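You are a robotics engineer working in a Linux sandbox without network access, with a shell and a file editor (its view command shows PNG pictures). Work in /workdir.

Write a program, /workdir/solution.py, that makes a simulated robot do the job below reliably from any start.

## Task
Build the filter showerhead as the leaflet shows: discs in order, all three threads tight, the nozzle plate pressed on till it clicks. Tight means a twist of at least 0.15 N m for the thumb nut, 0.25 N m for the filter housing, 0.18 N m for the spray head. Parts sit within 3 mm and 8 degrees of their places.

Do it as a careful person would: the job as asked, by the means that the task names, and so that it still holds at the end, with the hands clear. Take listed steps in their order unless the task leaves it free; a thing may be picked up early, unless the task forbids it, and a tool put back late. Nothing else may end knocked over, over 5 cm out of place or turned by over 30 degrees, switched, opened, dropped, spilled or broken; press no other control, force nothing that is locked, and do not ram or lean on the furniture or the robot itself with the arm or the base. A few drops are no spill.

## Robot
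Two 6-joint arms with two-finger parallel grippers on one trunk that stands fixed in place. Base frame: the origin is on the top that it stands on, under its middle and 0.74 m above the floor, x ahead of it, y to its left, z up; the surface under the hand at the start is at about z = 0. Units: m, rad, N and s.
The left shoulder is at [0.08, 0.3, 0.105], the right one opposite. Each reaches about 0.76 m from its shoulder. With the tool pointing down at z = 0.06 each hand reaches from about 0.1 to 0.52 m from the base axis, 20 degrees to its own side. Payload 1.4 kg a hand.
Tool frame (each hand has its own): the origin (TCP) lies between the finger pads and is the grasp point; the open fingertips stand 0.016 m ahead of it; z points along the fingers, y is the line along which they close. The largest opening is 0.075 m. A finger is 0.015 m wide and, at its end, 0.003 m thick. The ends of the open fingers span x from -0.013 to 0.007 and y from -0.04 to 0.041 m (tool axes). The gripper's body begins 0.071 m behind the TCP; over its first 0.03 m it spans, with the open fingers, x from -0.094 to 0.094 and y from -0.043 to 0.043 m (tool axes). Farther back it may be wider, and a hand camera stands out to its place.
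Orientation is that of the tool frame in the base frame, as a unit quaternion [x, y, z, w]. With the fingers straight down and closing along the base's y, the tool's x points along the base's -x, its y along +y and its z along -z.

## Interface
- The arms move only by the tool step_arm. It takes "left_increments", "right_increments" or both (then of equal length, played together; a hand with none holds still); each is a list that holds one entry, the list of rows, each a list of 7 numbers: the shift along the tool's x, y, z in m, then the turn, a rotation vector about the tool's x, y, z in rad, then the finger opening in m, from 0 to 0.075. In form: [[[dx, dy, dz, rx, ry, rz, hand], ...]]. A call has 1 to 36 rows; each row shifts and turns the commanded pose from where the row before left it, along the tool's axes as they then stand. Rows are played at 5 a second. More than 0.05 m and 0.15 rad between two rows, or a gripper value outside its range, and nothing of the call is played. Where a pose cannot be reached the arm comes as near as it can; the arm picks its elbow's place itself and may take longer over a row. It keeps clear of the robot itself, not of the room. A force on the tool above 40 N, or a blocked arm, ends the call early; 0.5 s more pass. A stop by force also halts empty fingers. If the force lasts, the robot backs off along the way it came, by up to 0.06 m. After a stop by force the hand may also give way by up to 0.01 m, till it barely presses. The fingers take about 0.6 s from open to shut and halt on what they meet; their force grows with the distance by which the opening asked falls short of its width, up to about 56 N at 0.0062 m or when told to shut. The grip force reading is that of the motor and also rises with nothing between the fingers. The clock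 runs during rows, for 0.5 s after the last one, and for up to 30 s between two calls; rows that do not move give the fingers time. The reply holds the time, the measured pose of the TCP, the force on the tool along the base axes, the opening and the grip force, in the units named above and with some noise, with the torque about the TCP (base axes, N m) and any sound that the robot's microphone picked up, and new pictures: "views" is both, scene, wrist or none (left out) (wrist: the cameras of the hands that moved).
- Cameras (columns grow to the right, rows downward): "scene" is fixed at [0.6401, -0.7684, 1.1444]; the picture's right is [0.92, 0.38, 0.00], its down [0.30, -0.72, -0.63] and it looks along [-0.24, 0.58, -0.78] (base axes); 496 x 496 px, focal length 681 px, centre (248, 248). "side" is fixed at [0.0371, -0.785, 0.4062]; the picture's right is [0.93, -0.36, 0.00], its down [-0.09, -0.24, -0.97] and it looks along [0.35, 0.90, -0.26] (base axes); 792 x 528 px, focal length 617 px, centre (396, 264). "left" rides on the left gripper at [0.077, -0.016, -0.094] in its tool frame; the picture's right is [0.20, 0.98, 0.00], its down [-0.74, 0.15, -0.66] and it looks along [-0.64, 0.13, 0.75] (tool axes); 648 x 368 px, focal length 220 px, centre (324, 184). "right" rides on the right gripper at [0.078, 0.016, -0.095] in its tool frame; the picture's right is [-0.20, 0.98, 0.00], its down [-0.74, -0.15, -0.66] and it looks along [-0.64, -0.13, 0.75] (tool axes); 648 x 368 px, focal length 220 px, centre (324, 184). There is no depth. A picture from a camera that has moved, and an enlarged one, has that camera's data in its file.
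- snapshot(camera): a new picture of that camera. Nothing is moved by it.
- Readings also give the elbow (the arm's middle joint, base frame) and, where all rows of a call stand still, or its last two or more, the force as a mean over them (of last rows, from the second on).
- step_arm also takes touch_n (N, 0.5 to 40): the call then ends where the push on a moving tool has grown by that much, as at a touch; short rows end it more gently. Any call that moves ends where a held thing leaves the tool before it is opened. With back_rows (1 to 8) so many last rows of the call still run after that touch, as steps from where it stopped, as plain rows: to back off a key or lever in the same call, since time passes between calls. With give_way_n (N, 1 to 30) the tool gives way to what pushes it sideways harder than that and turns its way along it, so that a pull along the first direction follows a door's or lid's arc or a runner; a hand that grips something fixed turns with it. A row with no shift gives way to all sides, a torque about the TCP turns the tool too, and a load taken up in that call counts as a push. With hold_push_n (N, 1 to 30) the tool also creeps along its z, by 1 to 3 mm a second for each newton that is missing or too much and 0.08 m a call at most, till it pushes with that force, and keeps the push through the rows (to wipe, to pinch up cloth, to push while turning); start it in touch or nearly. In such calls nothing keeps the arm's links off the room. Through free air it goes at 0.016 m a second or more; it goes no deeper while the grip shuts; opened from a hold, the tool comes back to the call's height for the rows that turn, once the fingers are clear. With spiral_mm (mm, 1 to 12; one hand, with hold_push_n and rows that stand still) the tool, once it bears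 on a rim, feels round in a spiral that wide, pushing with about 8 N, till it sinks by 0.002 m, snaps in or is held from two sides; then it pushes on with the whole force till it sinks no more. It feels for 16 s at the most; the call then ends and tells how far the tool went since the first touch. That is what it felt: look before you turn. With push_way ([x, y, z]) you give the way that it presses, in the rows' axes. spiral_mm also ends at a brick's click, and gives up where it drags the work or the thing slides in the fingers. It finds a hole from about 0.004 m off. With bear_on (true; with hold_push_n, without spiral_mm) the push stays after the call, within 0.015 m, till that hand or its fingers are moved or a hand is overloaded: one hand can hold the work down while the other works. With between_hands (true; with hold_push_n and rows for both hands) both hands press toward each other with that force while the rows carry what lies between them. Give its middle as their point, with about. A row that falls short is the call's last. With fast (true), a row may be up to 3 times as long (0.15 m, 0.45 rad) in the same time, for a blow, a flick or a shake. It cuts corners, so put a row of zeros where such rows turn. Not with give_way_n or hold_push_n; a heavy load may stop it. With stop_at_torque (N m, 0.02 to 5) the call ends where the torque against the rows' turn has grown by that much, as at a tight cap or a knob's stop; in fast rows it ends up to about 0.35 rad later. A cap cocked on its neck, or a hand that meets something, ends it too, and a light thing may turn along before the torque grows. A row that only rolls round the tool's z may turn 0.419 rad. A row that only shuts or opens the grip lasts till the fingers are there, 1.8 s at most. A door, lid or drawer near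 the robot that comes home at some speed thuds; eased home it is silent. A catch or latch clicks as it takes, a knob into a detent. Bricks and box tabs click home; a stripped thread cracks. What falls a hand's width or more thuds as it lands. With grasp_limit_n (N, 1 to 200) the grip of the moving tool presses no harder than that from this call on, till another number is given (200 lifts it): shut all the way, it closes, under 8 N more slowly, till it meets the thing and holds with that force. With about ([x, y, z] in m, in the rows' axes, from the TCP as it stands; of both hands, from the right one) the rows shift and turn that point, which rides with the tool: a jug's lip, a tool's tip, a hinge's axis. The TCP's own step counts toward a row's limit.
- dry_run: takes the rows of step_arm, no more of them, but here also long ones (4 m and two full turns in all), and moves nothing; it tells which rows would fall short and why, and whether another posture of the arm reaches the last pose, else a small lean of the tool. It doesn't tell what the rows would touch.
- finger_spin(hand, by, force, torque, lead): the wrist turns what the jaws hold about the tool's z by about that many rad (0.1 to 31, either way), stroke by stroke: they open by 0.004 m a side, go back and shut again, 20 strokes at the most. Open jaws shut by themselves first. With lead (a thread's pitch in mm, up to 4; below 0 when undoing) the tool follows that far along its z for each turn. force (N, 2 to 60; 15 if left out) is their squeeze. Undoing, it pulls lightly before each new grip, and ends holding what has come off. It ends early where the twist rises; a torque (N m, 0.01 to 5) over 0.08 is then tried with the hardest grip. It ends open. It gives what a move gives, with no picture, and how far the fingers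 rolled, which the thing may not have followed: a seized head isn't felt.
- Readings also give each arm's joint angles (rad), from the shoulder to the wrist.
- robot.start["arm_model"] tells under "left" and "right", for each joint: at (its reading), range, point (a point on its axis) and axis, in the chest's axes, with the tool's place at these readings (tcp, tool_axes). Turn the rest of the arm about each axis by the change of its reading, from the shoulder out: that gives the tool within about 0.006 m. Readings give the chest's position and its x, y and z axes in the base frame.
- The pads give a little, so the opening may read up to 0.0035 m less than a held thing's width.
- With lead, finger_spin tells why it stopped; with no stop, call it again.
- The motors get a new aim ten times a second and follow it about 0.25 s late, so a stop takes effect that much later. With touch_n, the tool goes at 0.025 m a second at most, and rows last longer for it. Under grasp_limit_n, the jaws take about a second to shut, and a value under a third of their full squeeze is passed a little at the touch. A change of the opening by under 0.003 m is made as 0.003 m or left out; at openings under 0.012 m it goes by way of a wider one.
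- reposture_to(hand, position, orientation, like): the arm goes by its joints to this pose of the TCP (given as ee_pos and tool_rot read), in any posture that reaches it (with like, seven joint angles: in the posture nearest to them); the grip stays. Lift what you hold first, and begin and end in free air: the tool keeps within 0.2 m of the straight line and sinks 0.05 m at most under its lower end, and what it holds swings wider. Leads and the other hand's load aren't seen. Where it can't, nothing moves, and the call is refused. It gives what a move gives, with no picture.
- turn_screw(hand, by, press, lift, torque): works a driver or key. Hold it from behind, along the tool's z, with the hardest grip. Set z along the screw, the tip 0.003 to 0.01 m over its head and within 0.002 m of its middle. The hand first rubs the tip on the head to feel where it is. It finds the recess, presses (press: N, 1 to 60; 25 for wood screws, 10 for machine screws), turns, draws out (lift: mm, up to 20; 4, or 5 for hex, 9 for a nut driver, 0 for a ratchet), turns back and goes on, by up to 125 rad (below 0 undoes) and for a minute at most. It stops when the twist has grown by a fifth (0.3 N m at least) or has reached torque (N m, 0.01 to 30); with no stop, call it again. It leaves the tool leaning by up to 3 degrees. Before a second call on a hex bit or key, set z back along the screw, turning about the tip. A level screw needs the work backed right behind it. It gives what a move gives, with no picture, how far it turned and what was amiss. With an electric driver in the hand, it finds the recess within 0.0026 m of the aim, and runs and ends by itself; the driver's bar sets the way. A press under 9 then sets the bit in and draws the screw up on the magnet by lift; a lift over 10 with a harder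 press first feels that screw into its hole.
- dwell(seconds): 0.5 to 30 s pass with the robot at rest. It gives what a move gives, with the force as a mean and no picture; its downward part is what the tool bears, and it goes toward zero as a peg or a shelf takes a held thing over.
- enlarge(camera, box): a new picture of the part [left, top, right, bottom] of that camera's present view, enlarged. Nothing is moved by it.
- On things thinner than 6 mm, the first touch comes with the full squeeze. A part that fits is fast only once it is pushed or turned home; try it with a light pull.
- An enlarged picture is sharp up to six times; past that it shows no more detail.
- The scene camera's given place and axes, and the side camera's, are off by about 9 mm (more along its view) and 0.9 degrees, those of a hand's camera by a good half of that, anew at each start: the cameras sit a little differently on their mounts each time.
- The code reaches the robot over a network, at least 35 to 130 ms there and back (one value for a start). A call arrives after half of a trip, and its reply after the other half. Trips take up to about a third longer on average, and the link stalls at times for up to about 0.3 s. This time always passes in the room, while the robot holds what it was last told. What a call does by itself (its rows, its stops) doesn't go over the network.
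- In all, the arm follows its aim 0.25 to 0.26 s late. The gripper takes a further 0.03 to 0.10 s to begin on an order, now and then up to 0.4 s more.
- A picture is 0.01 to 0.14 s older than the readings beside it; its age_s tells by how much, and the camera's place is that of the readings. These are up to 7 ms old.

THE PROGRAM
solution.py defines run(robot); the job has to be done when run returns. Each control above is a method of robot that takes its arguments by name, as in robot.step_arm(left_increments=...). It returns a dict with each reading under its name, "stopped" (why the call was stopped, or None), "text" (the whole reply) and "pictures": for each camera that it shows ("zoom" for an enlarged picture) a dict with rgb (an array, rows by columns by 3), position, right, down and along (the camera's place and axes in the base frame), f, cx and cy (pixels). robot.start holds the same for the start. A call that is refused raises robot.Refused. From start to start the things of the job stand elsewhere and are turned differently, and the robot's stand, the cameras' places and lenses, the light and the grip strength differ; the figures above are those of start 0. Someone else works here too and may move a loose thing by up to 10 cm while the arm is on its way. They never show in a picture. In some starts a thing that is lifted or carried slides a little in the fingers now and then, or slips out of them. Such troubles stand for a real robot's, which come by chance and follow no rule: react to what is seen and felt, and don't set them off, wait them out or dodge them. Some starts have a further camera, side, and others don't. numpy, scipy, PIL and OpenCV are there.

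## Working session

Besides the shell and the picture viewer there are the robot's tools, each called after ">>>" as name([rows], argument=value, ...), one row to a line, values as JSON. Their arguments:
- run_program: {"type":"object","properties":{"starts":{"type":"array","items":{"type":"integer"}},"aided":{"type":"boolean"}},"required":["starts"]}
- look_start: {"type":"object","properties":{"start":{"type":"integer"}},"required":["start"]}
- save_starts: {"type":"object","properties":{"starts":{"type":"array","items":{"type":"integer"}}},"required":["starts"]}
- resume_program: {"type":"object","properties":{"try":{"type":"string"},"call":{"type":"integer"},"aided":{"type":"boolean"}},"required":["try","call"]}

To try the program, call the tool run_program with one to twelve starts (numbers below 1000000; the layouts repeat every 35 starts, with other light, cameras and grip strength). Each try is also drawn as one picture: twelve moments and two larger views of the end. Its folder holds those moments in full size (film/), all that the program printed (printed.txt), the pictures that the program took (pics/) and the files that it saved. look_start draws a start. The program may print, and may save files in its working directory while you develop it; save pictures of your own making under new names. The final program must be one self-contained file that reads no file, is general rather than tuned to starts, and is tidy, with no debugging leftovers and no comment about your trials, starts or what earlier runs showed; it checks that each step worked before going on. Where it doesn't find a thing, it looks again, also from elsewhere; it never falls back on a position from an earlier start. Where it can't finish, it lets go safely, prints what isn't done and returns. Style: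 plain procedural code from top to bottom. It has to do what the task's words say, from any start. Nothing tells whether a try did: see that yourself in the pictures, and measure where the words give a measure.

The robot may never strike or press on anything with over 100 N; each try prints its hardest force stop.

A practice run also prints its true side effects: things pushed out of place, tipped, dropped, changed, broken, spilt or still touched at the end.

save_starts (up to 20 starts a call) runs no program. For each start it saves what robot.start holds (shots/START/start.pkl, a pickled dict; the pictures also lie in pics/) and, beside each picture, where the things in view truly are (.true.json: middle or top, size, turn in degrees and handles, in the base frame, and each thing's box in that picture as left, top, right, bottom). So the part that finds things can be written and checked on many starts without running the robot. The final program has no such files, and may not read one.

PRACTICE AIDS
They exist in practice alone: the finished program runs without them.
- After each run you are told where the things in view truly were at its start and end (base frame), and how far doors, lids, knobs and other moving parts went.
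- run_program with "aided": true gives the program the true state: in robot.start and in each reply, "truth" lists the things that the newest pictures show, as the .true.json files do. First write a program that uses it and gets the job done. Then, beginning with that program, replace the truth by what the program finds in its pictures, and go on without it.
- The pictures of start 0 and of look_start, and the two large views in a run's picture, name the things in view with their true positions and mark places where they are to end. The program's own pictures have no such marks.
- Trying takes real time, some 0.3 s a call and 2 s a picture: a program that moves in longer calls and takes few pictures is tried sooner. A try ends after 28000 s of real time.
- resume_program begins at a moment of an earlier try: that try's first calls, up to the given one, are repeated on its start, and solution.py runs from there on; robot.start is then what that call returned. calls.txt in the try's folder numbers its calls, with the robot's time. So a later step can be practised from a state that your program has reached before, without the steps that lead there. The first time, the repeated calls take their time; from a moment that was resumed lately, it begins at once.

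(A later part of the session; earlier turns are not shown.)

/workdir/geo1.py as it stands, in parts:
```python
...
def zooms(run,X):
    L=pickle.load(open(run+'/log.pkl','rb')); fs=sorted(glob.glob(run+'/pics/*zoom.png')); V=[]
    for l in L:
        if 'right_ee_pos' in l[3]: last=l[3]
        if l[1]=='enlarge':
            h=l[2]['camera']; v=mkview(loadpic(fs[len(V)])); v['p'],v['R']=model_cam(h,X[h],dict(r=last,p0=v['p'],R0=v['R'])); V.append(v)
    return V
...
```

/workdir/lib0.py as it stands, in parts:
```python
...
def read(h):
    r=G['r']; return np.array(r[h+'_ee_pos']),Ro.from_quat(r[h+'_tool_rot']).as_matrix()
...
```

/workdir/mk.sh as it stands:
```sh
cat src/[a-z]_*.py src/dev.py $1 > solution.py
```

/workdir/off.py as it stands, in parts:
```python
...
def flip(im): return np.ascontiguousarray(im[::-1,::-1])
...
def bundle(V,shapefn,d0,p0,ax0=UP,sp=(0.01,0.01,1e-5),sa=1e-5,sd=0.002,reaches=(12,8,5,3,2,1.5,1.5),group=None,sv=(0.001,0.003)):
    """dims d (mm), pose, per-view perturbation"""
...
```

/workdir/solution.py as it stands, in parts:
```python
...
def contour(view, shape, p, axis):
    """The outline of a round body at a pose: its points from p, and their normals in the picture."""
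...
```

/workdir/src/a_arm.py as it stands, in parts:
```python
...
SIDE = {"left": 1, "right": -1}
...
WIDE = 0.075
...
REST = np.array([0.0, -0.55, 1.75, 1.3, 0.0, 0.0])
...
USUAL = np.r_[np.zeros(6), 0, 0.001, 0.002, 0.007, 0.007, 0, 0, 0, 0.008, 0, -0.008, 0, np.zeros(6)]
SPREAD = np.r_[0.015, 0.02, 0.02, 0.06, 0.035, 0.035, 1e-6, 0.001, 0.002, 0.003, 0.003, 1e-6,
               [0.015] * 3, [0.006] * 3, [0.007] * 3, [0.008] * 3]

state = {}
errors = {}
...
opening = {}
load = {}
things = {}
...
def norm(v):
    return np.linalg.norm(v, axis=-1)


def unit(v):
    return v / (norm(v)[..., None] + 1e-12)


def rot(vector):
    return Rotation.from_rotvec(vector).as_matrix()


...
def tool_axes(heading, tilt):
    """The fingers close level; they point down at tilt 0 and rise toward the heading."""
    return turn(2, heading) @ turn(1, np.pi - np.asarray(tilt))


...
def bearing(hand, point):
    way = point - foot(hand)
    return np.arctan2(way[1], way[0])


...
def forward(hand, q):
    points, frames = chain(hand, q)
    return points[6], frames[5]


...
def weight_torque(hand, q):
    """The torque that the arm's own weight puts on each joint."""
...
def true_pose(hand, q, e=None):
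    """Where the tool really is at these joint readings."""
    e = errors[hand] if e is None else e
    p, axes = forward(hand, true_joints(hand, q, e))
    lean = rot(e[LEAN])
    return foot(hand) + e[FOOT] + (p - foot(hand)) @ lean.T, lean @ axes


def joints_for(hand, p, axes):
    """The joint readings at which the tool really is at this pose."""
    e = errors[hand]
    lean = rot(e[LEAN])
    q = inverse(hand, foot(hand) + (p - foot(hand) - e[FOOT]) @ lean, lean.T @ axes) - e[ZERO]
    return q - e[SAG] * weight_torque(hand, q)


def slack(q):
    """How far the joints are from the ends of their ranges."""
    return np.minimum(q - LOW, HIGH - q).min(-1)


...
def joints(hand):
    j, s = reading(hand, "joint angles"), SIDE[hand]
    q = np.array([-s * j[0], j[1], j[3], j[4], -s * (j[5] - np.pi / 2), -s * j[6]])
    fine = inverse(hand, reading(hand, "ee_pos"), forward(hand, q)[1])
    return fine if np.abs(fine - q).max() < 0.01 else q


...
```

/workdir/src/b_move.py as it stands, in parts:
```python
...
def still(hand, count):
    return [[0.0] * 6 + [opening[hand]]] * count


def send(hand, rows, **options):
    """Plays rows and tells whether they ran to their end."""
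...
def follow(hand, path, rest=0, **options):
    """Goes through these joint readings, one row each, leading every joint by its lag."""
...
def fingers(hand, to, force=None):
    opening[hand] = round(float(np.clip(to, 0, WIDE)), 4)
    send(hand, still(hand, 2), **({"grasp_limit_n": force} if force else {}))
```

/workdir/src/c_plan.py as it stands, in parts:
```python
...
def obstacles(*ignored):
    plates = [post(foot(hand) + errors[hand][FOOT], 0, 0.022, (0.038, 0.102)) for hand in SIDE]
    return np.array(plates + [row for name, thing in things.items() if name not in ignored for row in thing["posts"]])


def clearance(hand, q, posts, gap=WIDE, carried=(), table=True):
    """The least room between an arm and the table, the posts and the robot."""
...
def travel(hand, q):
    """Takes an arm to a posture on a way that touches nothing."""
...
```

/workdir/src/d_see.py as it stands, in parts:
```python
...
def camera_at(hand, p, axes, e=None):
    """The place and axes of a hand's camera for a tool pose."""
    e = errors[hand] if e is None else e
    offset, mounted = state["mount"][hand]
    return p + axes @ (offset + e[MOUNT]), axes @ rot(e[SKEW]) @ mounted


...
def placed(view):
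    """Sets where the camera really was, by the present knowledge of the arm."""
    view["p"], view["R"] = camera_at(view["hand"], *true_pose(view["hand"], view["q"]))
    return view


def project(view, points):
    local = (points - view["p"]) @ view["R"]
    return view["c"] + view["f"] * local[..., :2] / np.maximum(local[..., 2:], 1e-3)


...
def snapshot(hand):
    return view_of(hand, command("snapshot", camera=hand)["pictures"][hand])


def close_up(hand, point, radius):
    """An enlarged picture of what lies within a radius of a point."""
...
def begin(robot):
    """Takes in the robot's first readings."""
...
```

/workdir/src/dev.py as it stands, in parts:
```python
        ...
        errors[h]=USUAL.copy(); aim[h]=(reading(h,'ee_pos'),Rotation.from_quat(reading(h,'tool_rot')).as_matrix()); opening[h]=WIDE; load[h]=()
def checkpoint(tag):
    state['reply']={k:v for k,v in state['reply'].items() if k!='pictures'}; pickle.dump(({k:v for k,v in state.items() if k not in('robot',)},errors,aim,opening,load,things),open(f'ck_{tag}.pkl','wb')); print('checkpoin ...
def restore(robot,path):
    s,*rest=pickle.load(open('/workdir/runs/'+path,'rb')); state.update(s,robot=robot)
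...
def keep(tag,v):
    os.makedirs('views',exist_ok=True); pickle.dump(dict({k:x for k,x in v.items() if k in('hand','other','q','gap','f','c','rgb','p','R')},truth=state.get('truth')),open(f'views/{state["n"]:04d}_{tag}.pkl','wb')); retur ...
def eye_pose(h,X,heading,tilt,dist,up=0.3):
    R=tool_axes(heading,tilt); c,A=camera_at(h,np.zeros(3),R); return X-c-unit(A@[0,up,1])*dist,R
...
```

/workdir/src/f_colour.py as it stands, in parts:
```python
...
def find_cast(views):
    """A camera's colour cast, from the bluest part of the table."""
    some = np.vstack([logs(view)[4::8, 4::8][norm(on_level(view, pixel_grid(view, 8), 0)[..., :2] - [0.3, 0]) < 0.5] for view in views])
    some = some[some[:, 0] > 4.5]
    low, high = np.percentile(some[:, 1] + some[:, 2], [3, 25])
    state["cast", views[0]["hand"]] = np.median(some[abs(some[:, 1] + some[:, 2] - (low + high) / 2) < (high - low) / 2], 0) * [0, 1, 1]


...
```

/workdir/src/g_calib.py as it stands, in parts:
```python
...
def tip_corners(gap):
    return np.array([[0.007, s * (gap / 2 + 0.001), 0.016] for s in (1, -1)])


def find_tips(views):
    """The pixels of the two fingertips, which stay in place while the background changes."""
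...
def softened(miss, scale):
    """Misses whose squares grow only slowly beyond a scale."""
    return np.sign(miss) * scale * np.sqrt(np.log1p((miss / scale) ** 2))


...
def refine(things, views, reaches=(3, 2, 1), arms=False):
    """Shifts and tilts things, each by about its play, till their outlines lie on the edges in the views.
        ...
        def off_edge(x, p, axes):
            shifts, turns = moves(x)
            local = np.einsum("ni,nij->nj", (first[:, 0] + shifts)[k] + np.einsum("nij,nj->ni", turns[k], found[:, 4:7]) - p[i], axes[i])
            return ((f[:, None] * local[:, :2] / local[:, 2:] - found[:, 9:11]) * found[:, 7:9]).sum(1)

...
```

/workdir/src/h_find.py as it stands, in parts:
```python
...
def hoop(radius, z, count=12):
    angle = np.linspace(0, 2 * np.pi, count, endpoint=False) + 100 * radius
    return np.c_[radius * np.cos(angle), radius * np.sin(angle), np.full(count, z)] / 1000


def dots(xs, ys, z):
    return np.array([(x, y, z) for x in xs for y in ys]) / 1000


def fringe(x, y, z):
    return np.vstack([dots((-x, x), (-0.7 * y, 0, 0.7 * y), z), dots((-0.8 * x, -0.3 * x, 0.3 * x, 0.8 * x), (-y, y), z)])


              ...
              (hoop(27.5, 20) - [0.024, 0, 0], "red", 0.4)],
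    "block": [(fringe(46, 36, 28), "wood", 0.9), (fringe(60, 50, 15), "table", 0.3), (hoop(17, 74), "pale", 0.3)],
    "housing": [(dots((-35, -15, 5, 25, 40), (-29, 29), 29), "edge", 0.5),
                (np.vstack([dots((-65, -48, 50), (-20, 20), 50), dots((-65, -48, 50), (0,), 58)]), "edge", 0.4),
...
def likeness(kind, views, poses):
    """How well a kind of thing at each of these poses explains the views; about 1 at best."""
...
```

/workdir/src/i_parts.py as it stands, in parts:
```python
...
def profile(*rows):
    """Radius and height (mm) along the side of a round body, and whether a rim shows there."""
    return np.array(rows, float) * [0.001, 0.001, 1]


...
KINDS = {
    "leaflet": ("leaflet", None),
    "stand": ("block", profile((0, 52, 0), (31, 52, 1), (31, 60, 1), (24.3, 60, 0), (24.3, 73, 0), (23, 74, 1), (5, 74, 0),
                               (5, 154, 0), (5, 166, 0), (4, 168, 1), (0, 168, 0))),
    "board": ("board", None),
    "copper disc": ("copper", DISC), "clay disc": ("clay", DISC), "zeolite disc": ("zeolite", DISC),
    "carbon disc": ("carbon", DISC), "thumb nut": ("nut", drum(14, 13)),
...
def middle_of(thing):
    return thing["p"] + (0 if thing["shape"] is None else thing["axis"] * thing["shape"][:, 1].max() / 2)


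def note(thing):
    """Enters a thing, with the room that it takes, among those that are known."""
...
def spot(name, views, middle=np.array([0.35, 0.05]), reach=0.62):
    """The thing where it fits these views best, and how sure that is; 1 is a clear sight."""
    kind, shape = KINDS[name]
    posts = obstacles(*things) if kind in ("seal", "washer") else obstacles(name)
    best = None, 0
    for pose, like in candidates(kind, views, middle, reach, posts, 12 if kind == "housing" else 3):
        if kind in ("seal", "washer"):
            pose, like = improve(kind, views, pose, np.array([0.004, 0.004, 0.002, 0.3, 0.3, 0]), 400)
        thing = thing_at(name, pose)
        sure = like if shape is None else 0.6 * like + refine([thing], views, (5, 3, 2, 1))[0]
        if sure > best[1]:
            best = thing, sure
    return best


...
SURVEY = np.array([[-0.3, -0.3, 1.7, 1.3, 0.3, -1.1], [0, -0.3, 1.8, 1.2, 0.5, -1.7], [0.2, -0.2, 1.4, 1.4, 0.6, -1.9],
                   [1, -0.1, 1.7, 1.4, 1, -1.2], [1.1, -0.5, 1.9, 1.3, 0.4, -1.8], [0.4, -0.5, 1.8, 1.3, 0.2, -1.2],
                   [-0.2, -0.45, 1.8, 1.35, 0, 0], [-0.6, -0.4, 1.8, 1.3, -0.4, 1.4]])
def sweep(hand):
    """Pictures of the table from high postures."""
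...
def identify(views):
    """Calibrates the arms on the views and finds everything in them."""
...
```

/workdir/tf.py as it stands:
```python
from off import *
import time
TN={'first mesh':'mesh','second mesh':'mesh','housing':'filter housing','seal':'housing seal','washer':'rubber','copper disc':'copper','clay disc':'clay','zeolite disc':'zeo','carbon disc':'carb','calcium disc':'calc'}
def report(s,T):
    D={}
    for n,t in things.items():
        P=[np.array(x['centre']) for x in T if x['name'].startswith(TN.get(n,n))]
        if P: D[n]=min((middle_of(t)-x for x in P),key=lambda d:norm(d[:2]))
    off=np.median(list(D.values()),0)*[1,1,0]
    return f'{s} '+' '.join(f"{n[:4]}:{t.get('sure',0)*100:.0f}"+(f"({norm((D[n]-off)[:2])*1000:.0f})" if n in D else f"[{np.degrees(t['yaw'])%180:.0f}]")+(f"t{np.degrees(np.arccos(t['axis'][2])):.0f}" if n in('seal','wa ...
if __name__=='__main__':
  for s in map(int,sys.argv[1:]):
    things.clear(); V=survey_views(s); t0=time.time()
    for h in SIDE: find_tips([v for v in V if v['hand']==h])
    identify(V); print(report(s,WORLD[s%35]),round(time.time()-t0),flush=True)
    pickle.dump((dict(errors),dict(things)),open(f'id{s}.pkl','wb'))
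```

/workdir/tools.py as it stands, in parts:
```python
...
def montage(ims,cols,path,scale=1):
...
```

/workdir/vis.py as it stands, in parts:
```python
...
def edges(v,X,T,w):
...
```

```bash
cd /workdir && python3 - <<'E'
s=open('src/h_find.py').read()
a=s.index('    "block": [('); b=s.index('    "housing": [(')
s=s[:a]+'''    "block": [(fringe(46, 36, 28), "wood", 0.5), (hoop(17, 74), "pale", 0.3),
              (np.vstack([fringe(47, 37, 15), dots((-65, -57, 57, 65), (-6, 6), 2)]), "table", -0.5),
              (np.vstack([dots((-63, 63), (-32, -22, 22, 32), 0), dots((-40, -15, 15, 40), (-52, 52), 10)]), "table", 0.7)],
'''+s[b:]
open('src/h_find.py','w').write(s)
s=open('src/i_parts.py').read()
s=s.replace('''    "board": ("board", None),
''','').replace('''    "leaflet": ("leaflet", None),
''','''    "leaflet": ("leaflet", None), "board": ("board", None),
''').replace("12 if kind == \"housing\" else 3","12 if kind in (\"housing\", \"block\") else 3")
s=s.replace('''        if sure > best[1]:''','''        if kind == "block":
            turns = np.c_[np.tile([*thing["p"], 0, 0], (60, 1)), np.radians(np.arange(0, 180, 3))]
            thing["yaw"] = turns[likeness(kind, views, turns).argmax(), 5]
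        if sure > best[1]:''')
open('src/i_parts.py','w').write(s)
E
export OMP_NUM_THREADS=1; (python3 tf.py 0 3 6 8 12 13 >a.txt & python3 tf.py 16 20 24 29 30 33 >b.txt; wait); cat a.txt b.txt | cut -d' ' -f1-4,15-
```

```text
0 leaf:116(16) boar:70[90] stan:110[93] flow:92(2) hous:116(4) seal:114(2)t1 wash:78(3)t9 45
3 leaf:113[52] boar:83[45] stan:119[45] flow:74(5) hous:98(8) seal:103(2)t2 wash:82(3)t2 44
6 leaf:111(10) boar:76[44] stan:108[45] flow:82(11) hous:107(4) seal:104(2)t1 wash:84(3)t38 46
8 leaf:112(20) boar:68[45] stan:114[48] flow:79(2) hous:96(2) seal:114(2)t2 wash:113(2)t42 46
12 leaf:118(17) boar:73[90] stan:109[87] flow:97(3) hous:116(6) seal:106(3)t0 wash:102(4)t29 45
13 leaf:111(18) boar:56[90] stan:114[93] flow:105(3) hous:103(7) seal:110(3)t20 wash:101(3)t7 43
16 leaf:107(14) boar:72[45] stan:102[48] flow:87(1) hous:102(1) seal:97(1)t1 wash:83(2)t14 45
20 leaf:115(18) boar:78[90] stan:109[93] flow:91(1) hous:106(2) seal:102(1)t1 wash:78(2)t36 45
24 leaf:113(14) boar:82[90] stan:100[87] flow:82(5) hous:103(3) seal:128(2)t0 wash:107(3)t37 44
29 leaf:116(13) boar:81[45] stan:96[45] flow:87(4) hous:110(4) seal:126(3)t0 wash:99(4)t42 44
30 leaf:113(14) boar:85[44] stan:113[45] flow:101(7) hous:115(4) seal:111(3)t4 wash:98(2)t25 45
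33 leaf:115(14) boar:75[90] stan:101[93] flow:108(2) hous:110(4) seal:109(0)t1 wash:91[0]t89 42
```

```bash
cd /workdir
cat >> src/i_parts.py <<'E'


def look_at(hand, point, tilt=0.3, distance=0.2, swing=0.0, slant=-0.25):
    """Takes a hand's camera to where it sees a point about as asked; tells whether there is such a place.

    The swing is counted from the way the arm reaches out, the slant from the middle of the picture toward the fingers."""
    wishes = np.stack(np.meshgrid(np.arange(-1.8, 1.81, 0.15), np.arange(-0.6, 0.61, 0.15), (1, 1.2, 1.45)), -1).reshape(-1, 3)
    axes = tool_axes(bearing(hand, point) + swing + wishes[:, 0], tilt + wishes[:, 1])
    offset, camera = camera_at(hand, np.zeros(3), axes)
    q = joints_for(hand, point - offset - unit(camera @ [0, slant, 1]) * distance * wishes[:, 2:], axes)
    cost = norm(wishes * [1, 1.5, 1.5] - [0, 0, 1.5])
    cost[(slack(q) < 0.08) | (clearance(hand, q, obstacles(), opening[hand], load[hand]) < 0.02)] = np.inf
    if np.isfinite(cost.min()):
        travel(hand, q[cost.argmin()])
    return np.isfinite(cost.min())


def survey():
    for hand in SIDE:
        follow(hand, np.linspace(joints(hand), REST, 9)[1:])
    views = []
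    for hand in SIDE:
        views += sweep(hand)
        find_cast(views[-len(SURVEY):])
        find_tips(views[-len(SURVEY):])
    identify(views)
    for hand in SIDE:
        for tilt, swing in ((0.4, -0.7), (0.8, 0), (0.5, 0.7)):
            if look_at(hand, things["stand"]["p"] + [0, 0, 0.11], tilt, 0.22, swing, 0):
                views += [close_up(hand, things["stand"]["p"] + [0, 0, 0.11], 0.065), snapshot(hand)]
        travel(hand, REST)
    firm = [things[name] for name in KINDS if KINDS[name][0] in ("block", "pale", "copper", "clay", "zeolite", "carbon", "nut")]
    refine(firm, views, (4, 3, 2, 1, 1), arms=True)
    for thing in firm:
        note(thing)
    return views
E
python3 - <<'E'
s=open('src/dev.py').read()
a=s.index('def eye_pose')
s=s[:a]+'''TN={'first mesh':'mesh','second mesh':'mesh','housing':'filter housing','seal':'housing seal','washer':'rubber','copper disc':'copper','clay disc':'clay','zeolite disc':'zeo','carbon disc':'carb','calcium disc':'calc'}
def brief(): print(' '.join(f"{n[:4]}:{t.get('sure',0)*100:.0f}{np.round(middle_of(t)*1000).astype(int)}".replace('  ',' ') for n,t in things.items()))
'''
s=s.replace("def checkpoint(tag):\n","def checkpoint(tag):\n    for h in SIDE: state['tips',h]=({k:x for k,x in state['tips',h][0].items() if k in('hand','q','gap','f','c')},state['tips',h][1])\n")
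open('src/dev.py','w').write(s)
E
cat > e10.py <<'E'
def run(robot):
    begin(robot); state['n']=0
    V=survey(); brief(); print({h:np.round((errors[h]-USUAL)/SPREAD,1) for h in SIDE}); checkpoint('survey')
    for i,v in enumerate(V): n=state['n']; state['n']=i; keep('survey',v); state['n']=n
    del V
    for name,h,r in (('housing','right',0.07),('spray head','right',0.04),('nozzle plate','right',0.035),('flow limiter','right',0.015),('washer','right',0.015),('seal','right',0.035),('thumb nut','left',0.02),('copper disc','left',0.025),('calcium disc','left',0.025)):
        X=middle_of(things[name])
        for tilt,sw in ((-0.3,0),(0.6,-0.9),(0.6,0.9)):
            if look_at(h,X,tilt,0.17+r,sw): keep(name.split()[-1]+name[0],close_up(h,X,r))
        if name=='seal': travel(h,REST)
    for h in SIDE:
        travel(h,SURVEY[2]*[SIDE[h],1,1,1,SIDE[h],SIDE[h]])
        for g in (0.075,0.05,0.03,0.012):
            fingers(h,g); send(h,still(h,3)); keep('gap',snapshot(h))
        fingers(h,WIDE); travel(h,REST)
E
sh mk.sh e10.py; cat mk.sh
```

```text
cat src/[a-z]_*.py src/dev.py $1 > solution.py
```

>>> run_program(starts=[0], aided=true)

```text
start 0: the program ran to its end; ended at 309 s after 141 calls; force stops 0; side effects: none; picture: runs/021_start0/film.png
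truly, at the start (base frame, m): housing seal middle [0.332, -0.222, 0.019], turned -85.0 degrees; mesh screen middle [0.548, -0.107, 0.004], turned 136.0 degrees; copper filter disc middle [0.422, 0.104, 0.007], turned -140.0 degrees; calcium filter disc middle [0.309, 0.22, 0.007], turned 124.0 degrees; carbon filter disc middle [0.504, 0.269, 0.007], turned 155.0 degrees; clay filter disc middle [0.542, 0.103, 0.007], turned 165.0 degrees; zeolite filter disc middle [0.411, 0.199, 0.007], turned 30.0 degrees; mesh screen middle [0.247, 0.054, 0.004], turned -2.0 degrees; flow limiter middle [0.33, -0.131, 0.01], turned 85.0 degrees; rubber washer middle [0.34, -0.28, 0.02], turned -90.0 degrees; thumb nut middle [0.33, 0.102, 0.007], turned -65.0 degrees; filter housing middle [0.605, -0.172, 0.029], turned 79.0 degrees; spray head middle [0.299, -0.025, 0.031], turned 76.0 degrees; nozzle plate middle [0.427, -0.155, 0.007], turned -76.0 degrees; leaflet middle [0.715, 0.176, 0.133], turned -90.0 degrees
truly, at the end (base frame, m): housing seal middle [0.332, -0.222, 0.019], turned -85.0 degrees; mesh screen middle [0.548, -0.107, 0.004], turned 136.0 degrees; copper filter disc middle [0.422, 0.104, 0.007], turned -140.0 degrees; calcium filter disc middle [0.309, 0.22, 0.007], turned 124.0 degrees; carbon filter disc middle [0.504, 0.269, 0.007], turned 155.0 degrees; clay filter disc middle [0.542, 0.103, 0.007], turned 165.0 degrees; zeolite filter disc middle [0.411, 0.199, 0.007], turned 30.0 degrees; mesh screen middle [0.247, 0.054, 0.004], turned -2.0 degrees; flow limiter middle [0.33, -0.131, 0.01], turned 85.0 degrees; rubber washer middle [0.34, -0.28, 0.02], turned -90.0 degrees; thumb nut middle [0.33, 0.102, 0.007], turned -65.0 degrees; filter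 housing middle [0.605, -0.172, 0.029], turned 79.0 degrees; spray head middle [0.299, -0.025, 0.031], turned 76.0 degrees; nozzle plate middle [0.427, -0.155, 0.007], turned -76.0 degrees
leaf:116[699 166  0] boar:68[ 333 -243  0] stan:107[407 -50 88] copp:111[420 105  9] clay:99[541 103  8] zeol:118[411 201  8] carb:101[505 270  7] thum:100[328 103  9] firs:107[ 545 -110  6] seco:121[243 56  7] calc:104[307 223  8] spra:108[295 -24 36] nozz:111[ 423 -157  9] flow:91[ 325 -132  12] hous:114[ 602 -177  30] seal:110[ 328 -224  24] wash:74[ 334 -280  29]
{'left': array([-0.3, -0. ,  0.9, -1. , -1.3,  0.3,  0. ,  0.1, -2. , -1.1,  2.7,  0. , -1.1, -0.2,  0.2, -2.4, -0. , -0.1,  1.1,  0.1, -1.2, -1.3,  0. ,  1.8]), 'right': array([-0.2,  1.3, -1. ,  1.6,  0.7,  0.2, -0. , -1. ,  0.6,  0.1,  3. ,  0. ,  1. ,  0.2, -0.3, -1. , -2.6, -0.1,  0.8,  0.5,  0.8,  0.1, -2.4,  0.4])}
checkpoint survey call 56 t 125.3
```

```bash
cd /workdir && cat >> off.py <<'E'
def ck(path):
    s,*rest=pickle.load(open('/workdir/runs/'+path,'rb')); state.update(s)
    for a,b in zip((errors,aim,opening,load,things),rest): a.update(b)
E
cat > t.py <<'E'
from off import *
ck('021_start0/ck_survey.pkl')
G=views('021','gap')
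for h in SIDE:
    out=[]
    for v in [v for v in G if v['hand']==h]:
        placed(v); find_tips([v]); T=state['tips',h][1]; out.append((v['gap'],T))
        print(h,v['gap'],T.round(1).ravel())
    o,m=camera_at(h,np.zeros(3),np.eye(3))
    def f(x): return np.concatenate([(project(dict(v,p=o+x[:3],R=m),np.array([[0.007,s*(g/2+x[3]),0.016] for s in(1,-1)]))-T).ravel() for g,T in out[:3]])
    r=least_squares(f,np.zeros(4)); print((r.x*1000).round(2),r.fun.round(2))
E
python3 t.py
```

```text
left 0.075 [338.8  17.1 319.7  64.5]
left 0.05 [340.9  19.9 320.8  63.7]
left 0.03 [352.9 149.5 298.3 151.3]
left 0.012 [338.8  17.1 321.9  61.9]
[ 7.5139e+07 -2.4894e+07 -2.8478e+08  1.4822e+07] [  1.74  63.14  -3.15  10.87  -0.36  60.34  -4.23  11.67 -12.41 -69.26  18.25 -75.93]
right 0.075 [382.9 148.5 256.3 171.1]
right 0.05 [361.3 152.5 275.2 167.9]
right 0.03 [344.2 155.5 290.6 165.3]
right 0.012 [329.3 157.9 294.1 153.5]
[ 0.76  0.23 -1.13  1.59] [-0.01  0.22 -0.09  0.04 -0.04  0.05  0.   -0.11  0.11  0.04  0.02 -0.26]
```

```bash
cd /workdir && sed -i 's/(gap \/ 2 + 0.001)/(gap \/ 2 + 0.0015)/' src/g_calib.py && cat > t.py <<'E'
from off import *
import copy
ck('021_start0/ck_survey.pkl')
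V=[placed(v) for v in views('021','survey')]
firm=[things[n] for n in KINDS if KINDS[n][0] in ("block", "pale", "copper", "clay", "zeolite", "carbon", "nut")]
for t in firm: t.update(p=t['p']*[1,1,0],play=(0.01,0,0))
e0=dict(errors); 
for v in V: v['f0']=v['f']
def resid(V,reach=1):
    out=[]
    for v in V:
        M=[]
        for t in firm:
            P,n=contour(v,t['shape'],t['p'],t['axis'])
            if len(P)>5: u=project(v,t['p']+P); E,w=edges(v,u,n,max(2,v['f']/220*1.5)); M.append(np.c_[t['p']+P,n,E,w])
        if not M: continue
        M=np.vstack(M)
        def f(x): return np.r_[((project(dict(v,R=v['R']@rot(x[:3]*0.003),p=v['p']+x[3:]*0.001),M[:,:3])-M[:,5:7])*M[:,3:5]).sum(1)*M[:,7],x]
        r=least_squares(f,np.zeros(6),loss='cauchy'); out.append((v,len(M),np.median(abs(f(np.zeros(6)))),np.median(abs(r.fun)),r.x))
    return out
for k in (0.98,0.99,1,1.01,1.02):
    errors.update(e0); F=copy.deepcopy(firm); keepf=firm; firm=F
    for v in V: v['f']=v['f0']*k; placed(v)
    for h in SIDE: state['tips',h][0]['f']=[v for v in V if v['hand']==h][0]['f']
    sup=refine(firm,V,(3,2,1,1),arms=True); R=resid(V)
    print(k,sup.mean().round(3),'res',np.mean([r[2] for r in R]).round(3),np.mean([r[3] for r in R]).round(3),'prior',[round((((errors[h]-USUAL)/SPREAD)**2).sum(),1) for h in SIDE])
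    if k==1:
        for h in SIDE: print(np.round((errors[h]-USUAL)/SPREAD,1))
        for v,n,a,b,x in R: print('  ',v['hand'],int(v['f']),n,round(a,2),round(b,2),(x*[3,3,3,1,1,1]).round(1))
    firm=keepf
E
python3 t.py
```

```text
0.98 0.47 res 0.674 0.476 prior [np.float64(31.5), np.float64(46.3)]
0.99 0.533 res 0.564 0.395 prior [np.float64(18.8), np.float64(41.1)]
1 0.563 res 0.527 0.377 prior [np.float64(23.5), np.float64(31.5)]
[-0.3 -0.1  0.5 -0.9 -1.3  0.3  0.  -0.7 -1.3 -2.1  1.8  0.  -1.  -0.2  0.1 -1.3  0.8 -0.1  1.1  0.1 -1.3 -1.3 -0.1  1.6]
[-0.2  1.8 -1.2  1.6  0.7  0.2 -0.  -1.4  0.1 -0.1  1.8 -0.   0.9  0.1 -0.6 -0.8 -3.1 -0.1  0.9  0.6  0.7  0.1 -2.4  0.4]
   left 219 449 0.38 0.25 [-3.8  0.6 -0.3 -0.2 -0.9 -0.9]
   left 219 268 0.34 0.2 [ 0.5 -0.8  0.8  0.2 -0.4 -1.2]
   left 219 332 0.16 0.17 [ 0.5 -0.9  1.8 -0.1 -0.1  0.1]
   left 219 267 0.3 0.23 [1.9 0.7 4.  0.4 1.7 1.3]
   left 219 68 0.93 0.44 [ 5.8 -2.4  0.2  0.2  0.5 -0. ]
   left 219 31 0.55 0.23 [-1.9 -0.4 -7.5  0.2  0.3  0.1]
   left 219 421 0.27 0.26 [-1.4  0.1 -1.6 -0.1 -0.2 -0.9]
   left 219 385 0.28 0.25 [ 0.4 -0.  -0.2  0.1 -0.2 -0.5]
   right 219 228 0.72 0.32 [-0.9  0.3  1.4 -0.5 -1.1 -0.3]
   right 219 201 0.54 0.35 [ 0.8  1.7 -0.6 -0.9  0.2 -0.8]
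   right 219 290 0.24 0.24 [ 0.1  0.8  0.3 -0.3 -0.2  0.4]
   right 219 228 0.35 0.29 [-1.8 -2.6  2.   0.8  0.1 -1. ]
   right 219 319 0.39 0.34 [-0.5  0.3  2.  -0.7 -0.3 -1. ]
   right 219 302 0.44 0.27 [-5.2 -1.9  4.3 -0.1 -3.  -0.8]
   left 622 629 0.71 0.37 [ 3.6  3.3 -3.7 -0.2 -1.9  0.1]
   left 219 267 0.49 0.38 [ 1.5  0.7 -3.4  0.1 -0.7  0.3]
   left 617 661 0.67 0.54 [-0.4  2.4  0.5 -1.  -0.1 -0.1]
   left 219 409 0.53 0.59 [ 4.   1.8  6.6 -1.4 -1.2  0.5]
   left 622 795 0.74 0.74 [ 0.1 -5.3  1.1 -0.4  1.2 -0.2]
   left 219 510 0.64 0.63 [-1.3 -1.   2.2 -0.5 -0.1 -0. ]
   right 622 729 0.79 0.57 [ 4.4  0.4 -0.7  1.6 -0.6  0. ]
   right 219 457 0.42 0.36 [ 6.1 -3.4  1.5  1.5  0.5  1. ]
   right 622 882 1.19 0.52 [ 6.  -0.5  5.4 -0.7  0.1  1.4]
   right 219 547 0.57 0.43 [ 1.4 -0.7  4.6 -0.7  0.2 -0.8]
   right 622 1187 0.66 0.48 [-5.   2.9 -2.   0.7  0.2 -2.5]
   right 219 551 0.38 0.35 [-2.1  1.9 -2.6  0.4 -0.4 -0.8]
1.01 0.547 res 0.523 0.404 prior [np.float64(34.0), np.float64(34.7)]
1.02 0.48 res 0.562 0.452 prior [np.float64(41.2), np.float64(30.1)]
```

```bash
cd /workdir && cat > t.py <<'E'
import off
from off import *
import copy
ck('021_start0/ck_survey.pkl')
V=[placed(v) for v in views('021','survey')]
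firm=[things[n] for n in KINDS if KINDS[n][0] in ("block", "pale", "copper", "clay", "zeolite", "carbon", "nut")]
for t in firm: t.update(p=t['p']*[1,1,0],play=(0.01,0,0))
refine(firm,V,(3,2,1,1),arms=True)
M=[]
for i,v in enumerate(V):
    for k,t in enumerate(firm):
        P,n=contour(v,t['shape'],t['p'],t['axis'])
        if len(P)>5: u=project(v,t['p']+P); E,w=edges(v,u,n,max(2,v['f']/220*1.5)); M.append(np.c_[np.tile([i,k,v['f']],(len(P),1)),t['p']+P,n,E-v['c'],np.sqrt(w*10000/v['f']/(len(P)+30))])
M=np.vstack(M); I,K=M[:,:2].T.astype(int); H=np.array([v['hand'] for v in V]); Q=np.array([v['q'] for v in V])
def run(name,n,fn):
    def f(x):
        p,A=np.zeros((len(V),3)),np.zeros((len(V),3,3)); rest=[x[:48],x[66:]]
        for j,h in enumerate(SIDE):
            e=USUAL+SPREAD*x[24*j:24*j+24]; q=Q[H==h]; y=x[66+n*j:66+n*j+n]
            p[H==h],A[H==h]=camera_at(h,*true_pose(h,q+fn(h,q,y),e),e)
            view,tips=state['tips',h]; o,m=camera_at(h,np.zeros(3),np.eye(3),e); rest.append(6*(project(dict(view,p=o,R=m),tip_corners(view['gap']))-tips).ravel())
        X=M[:,3:6]+np.c_[x[48:66].reshape(-1,2)*0.01,np.zeros(9)][K]; L=np.einsum('ni,nij->nj',X-p[I],A[I])
        return np.concatenate([3*M[:,10]*softened(((M[:,2:3]*L[:,:2]/L[:,2:]-M[:,8:10])*M[:,6:8]).sum(1),np.maximum(0.5,M[:,2]/600)),*rest])
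    r=least_squares(f,np.r_[np.concatenate([(errors[h]-USUAL)/SPREAD for h in SIDE]),np.zeros(18+2*n)],max_nfev=12)
    print(name,round(r.cost,1),'prior',(r.x[:48]**2).sum().round(1),r.x[66:].round(1))
run('none',0,lambda h,q,y:0)
run('play',6,lambda h,q,y:0.005*y*np.tanh(weight_torque(h,q)/0.05))
def t5(h,q): R=forward(h,q)[1]; return R[:,2,:2]
run('j5 grav',2,lambda h,q,y:0.01*(t5(h,q)@y)[:,None]*np.eye(6)[5])
run('gain',6,lambda h,q,y:0.01*y*(q-REST))
run('sin',12,lambda h,q,y:0.01*(y[:6]*np.sin(q)+y[6:]*np.cos(q)))
run('sin2',12,lambda h,q,y:0.004*(y[:6]*np.sin(2*q)+y[6:]*np.cos(2*q)))
E
python3 t.py
```

```text
none 3702.5 prior 60.5 []
play 3688.1 prior 46.2 [ 0.  -0.2  0.  -0.1  0.1  0.   0.   0.4 -0.4  0.   0.4  0. ]
j5 grav 3618.8 prior 65.5 [0.3 0.  0.5 0. ]
gain 3650.3 prior 43.8 [-0.2 -0.4 -0.1  0.5 -0.3 -0.1  0.1  0.4  0.7 -0.4 -0.5  0.1]
sin 3561.7 prior 54.2 [-0.3 -0.7  0.4 -0.  -0.1 -0.1  0.  -0.7  0.  -0.4  0.3  0.   0.1  0.2 -1.1 -0.6 -0.5  0.1  0.4 -1.9 -0.7 -0.6 -0.8 -0.3]
sin2 3438.8 prior 45.4 [-0.6 -1.3  0.4 -0.2 -0.3 -0.4  0.  -0.6 -0.6  0.2  0.2 -0.1  0.5  0.3 -1.1  0.4 -0.6  1.3 -0.6 -2.4 -0.  -0.7 -1.6 -0.6]
```

```bash
cd /workdir && sed -i 's/\[0.015\] \* 3, \[0.006\] \* 3/[0.015] * 3, [0.009] * 3/' src/a_arm.py && cat > t.py <<'E'
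from off import *
ck('021_start0/ck_survey.pkl')
ims=[]
for tag in ('housingh','heads','platen','limiterf'):
    ims+=[flip(v['rgb']) for v in views('021',tag)]
montage(ims,3,'m.png',0.85)
E
python3 t.py
```

```text
(no output)
```

View /workdir/m.png

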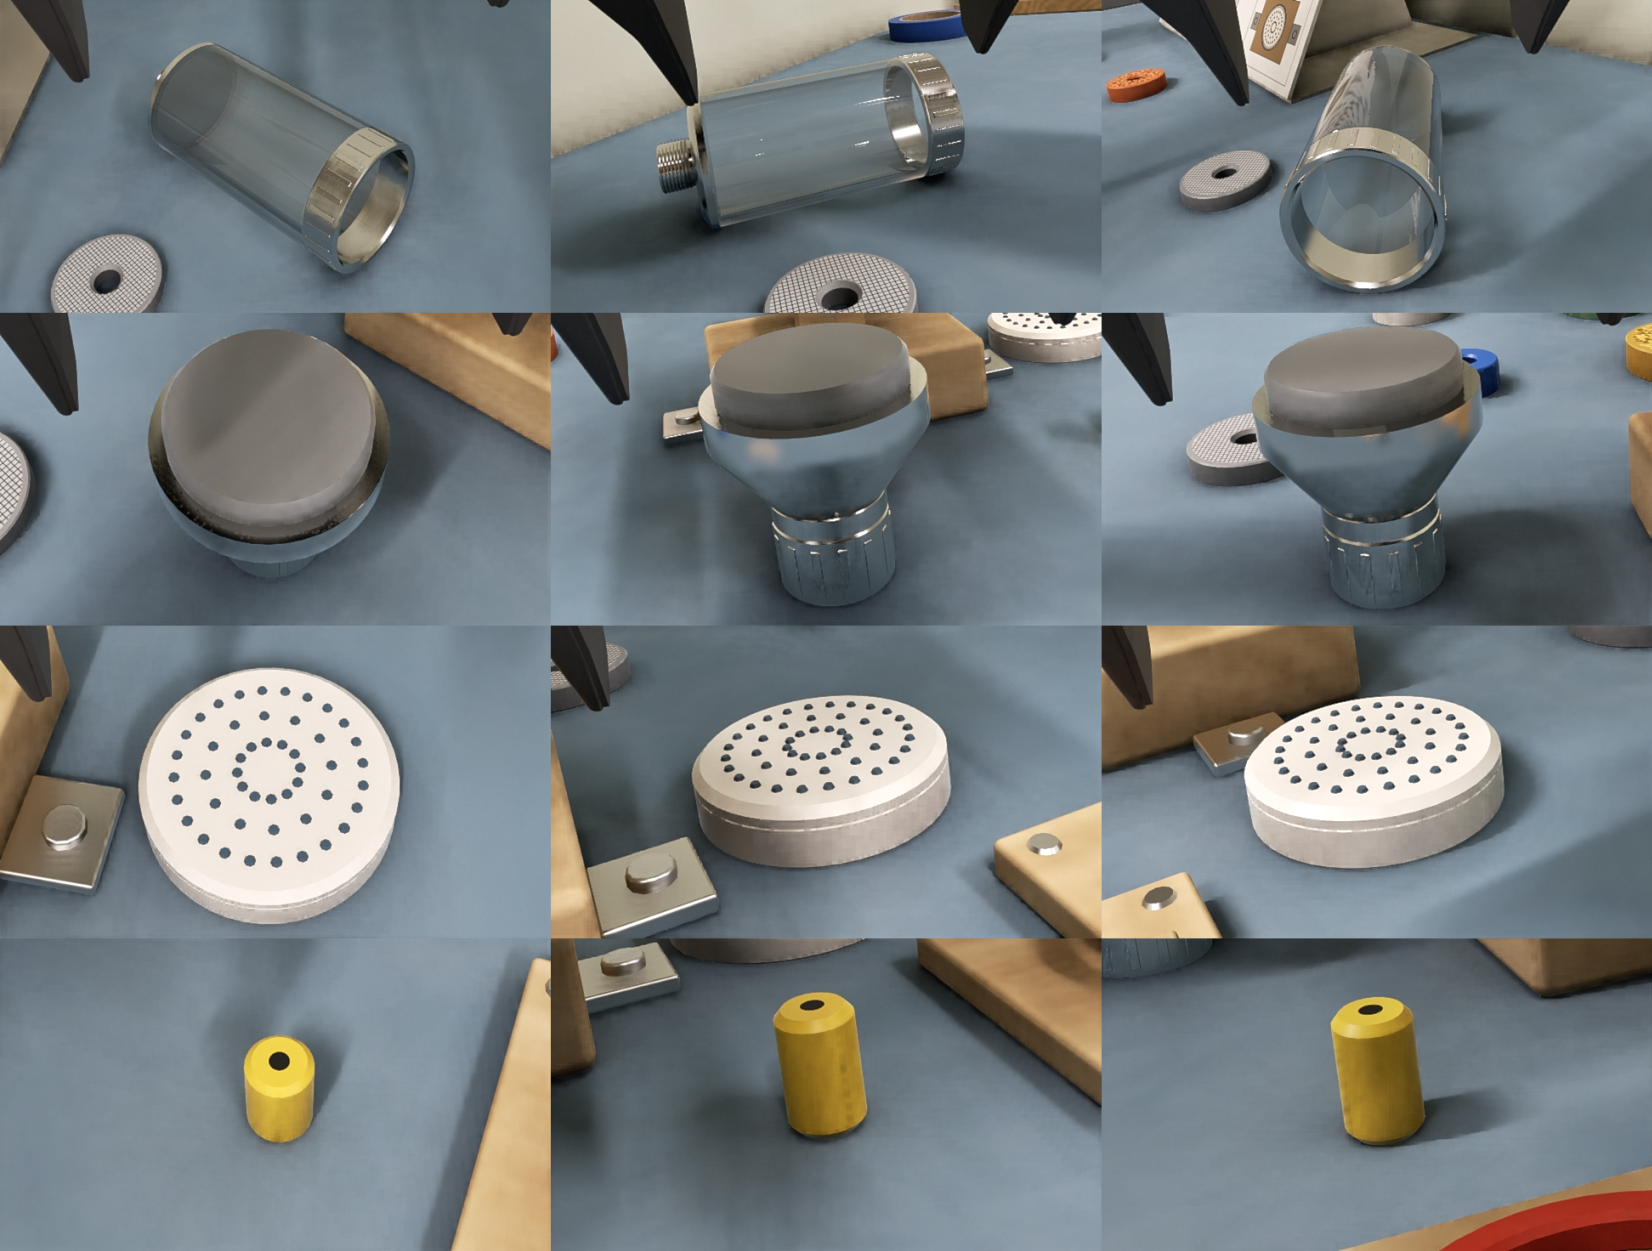

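```bash
cd /workdir && cat > t.py <<'E'
from off import *
ck('021_start0/ck_survey.pkl')
ims=[]
def go(tag,name,fn,d0,sa=1e-5,sd=0.001,**k):
    V=[placed(v) for v in views('021',tag)]; t=things[name]; t=dict(t,shape=profile(*fn(*d0)),play=(0.01,0.003,t['play'][2])); refine([t],V,(5,4,3,2))
    print(name,end=' '); d,p,ax,W,I=bundle(V,fn,d0,t['p'],t['axis'],sp=(0.005,0.005,0.003),sa=sa,sd=sd,reaches=(8,5,3,2,2),**k); ims.append(I[1]); return I
I=go('housingh','housing',lambda a,b,c,d,e,f,g:[(a,0,1),(29,0,1),(29,b,1),(c,b,0),(c,d,1),(c,e,1),(f,e,0),(f,131,1),(g,131,1)],[25.5,15,28,114,117,10,7],0.05,0.002); ims+=[I[0],I[2]]
go('heads','spray head',lambda a,b,c,d,e,f,g:[(0,0,0),(a,0,1),(a,b,0),(a,c,0),(29,d,0),(29,e,1),(f,e,0),(f,62-g,0),(f-g,62,1),(0,62,0)],[15,15,24,46,54,24.5,1],sd=0.002)
go('platen','nozzle plate',lambda a,b,c:[(0,0,0),(29,0,1),(29,a,1),(b,c,1),(0,c,0)],[10.5,27,12.5])
go('limiterf','flow limiter',lambda a,b,c,d:[(0,0,0),(a,0,0),(b,c,1),(b,20-d,1),(a,20,1),(0,20,0)],[4.7,6.4,1.5,1.5])
go('nutt','thumb nut',lambda a,b,c:[(0,0,0),(a,0,1),(a,13-b,0),(a-b,13,1),(c,13,1)],[14,0.5,5.5])
go('discc','copper disc',lambda a,b,c:[(0,0,0),(23-a,0,1),(23,a,0),(23,13-b,0),(23-b/2,13,1),(c,13,1)],[0.5,0.6,6.5]) if 0 else None
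go('washerw','washer',lambda a,b,c:[(a,0,1),(b,0,1),(b,c,1),(a,c,1),(a,0,0)],[7,10.3,5],0.1)
go('seals','seal',lambda a,b,c:[(a,0,1),(b,0,1),(b,c,1),(a,c,1),(a,0,0)],[25.5,29.5,5],0.1)
montage(ims,3,'m.png',0.85)
E
python3 t.py
```

```text
housing dims [ 24.92  11.03  29.38 116.01 116.01  10.8    7.  ] p [ 566.7 -223.    26.2] ax [0.663 0.748 0.032] res 0.26
spray head dims [15.58 15.   24.72 43.45 53.55 25.01  1.24] p [293.7 -23.9   5.1] ax [-0.  0.  1.] res 0.15
nozzle plate dims [10.49 26.97 12.53] p [ 421.5 -156.1    6.1] ax [0. 0. 1.] res 0.08
flow limiter dims [5.22 6.53 0.9  1.56] p [ 325.1 -132.2    5.9] ax [0. 0. 1.] res 0.11
thumb nut dims [14.29  0.07  5.45] p [326.1 105.7   3.1] ax [0. 0. 1.] res 0.17
washer dims [ 7.08 10.43  4.1 ] p [ 334.3 -283.1   22.4] ax [-0.013  0.016  1.   ] res 0.22
seal dims [24.71 28.98  4.02] p [ 326.9 -223.4   22.2] ax [ 0.026 -0.01   1.   ] res 0.39
```

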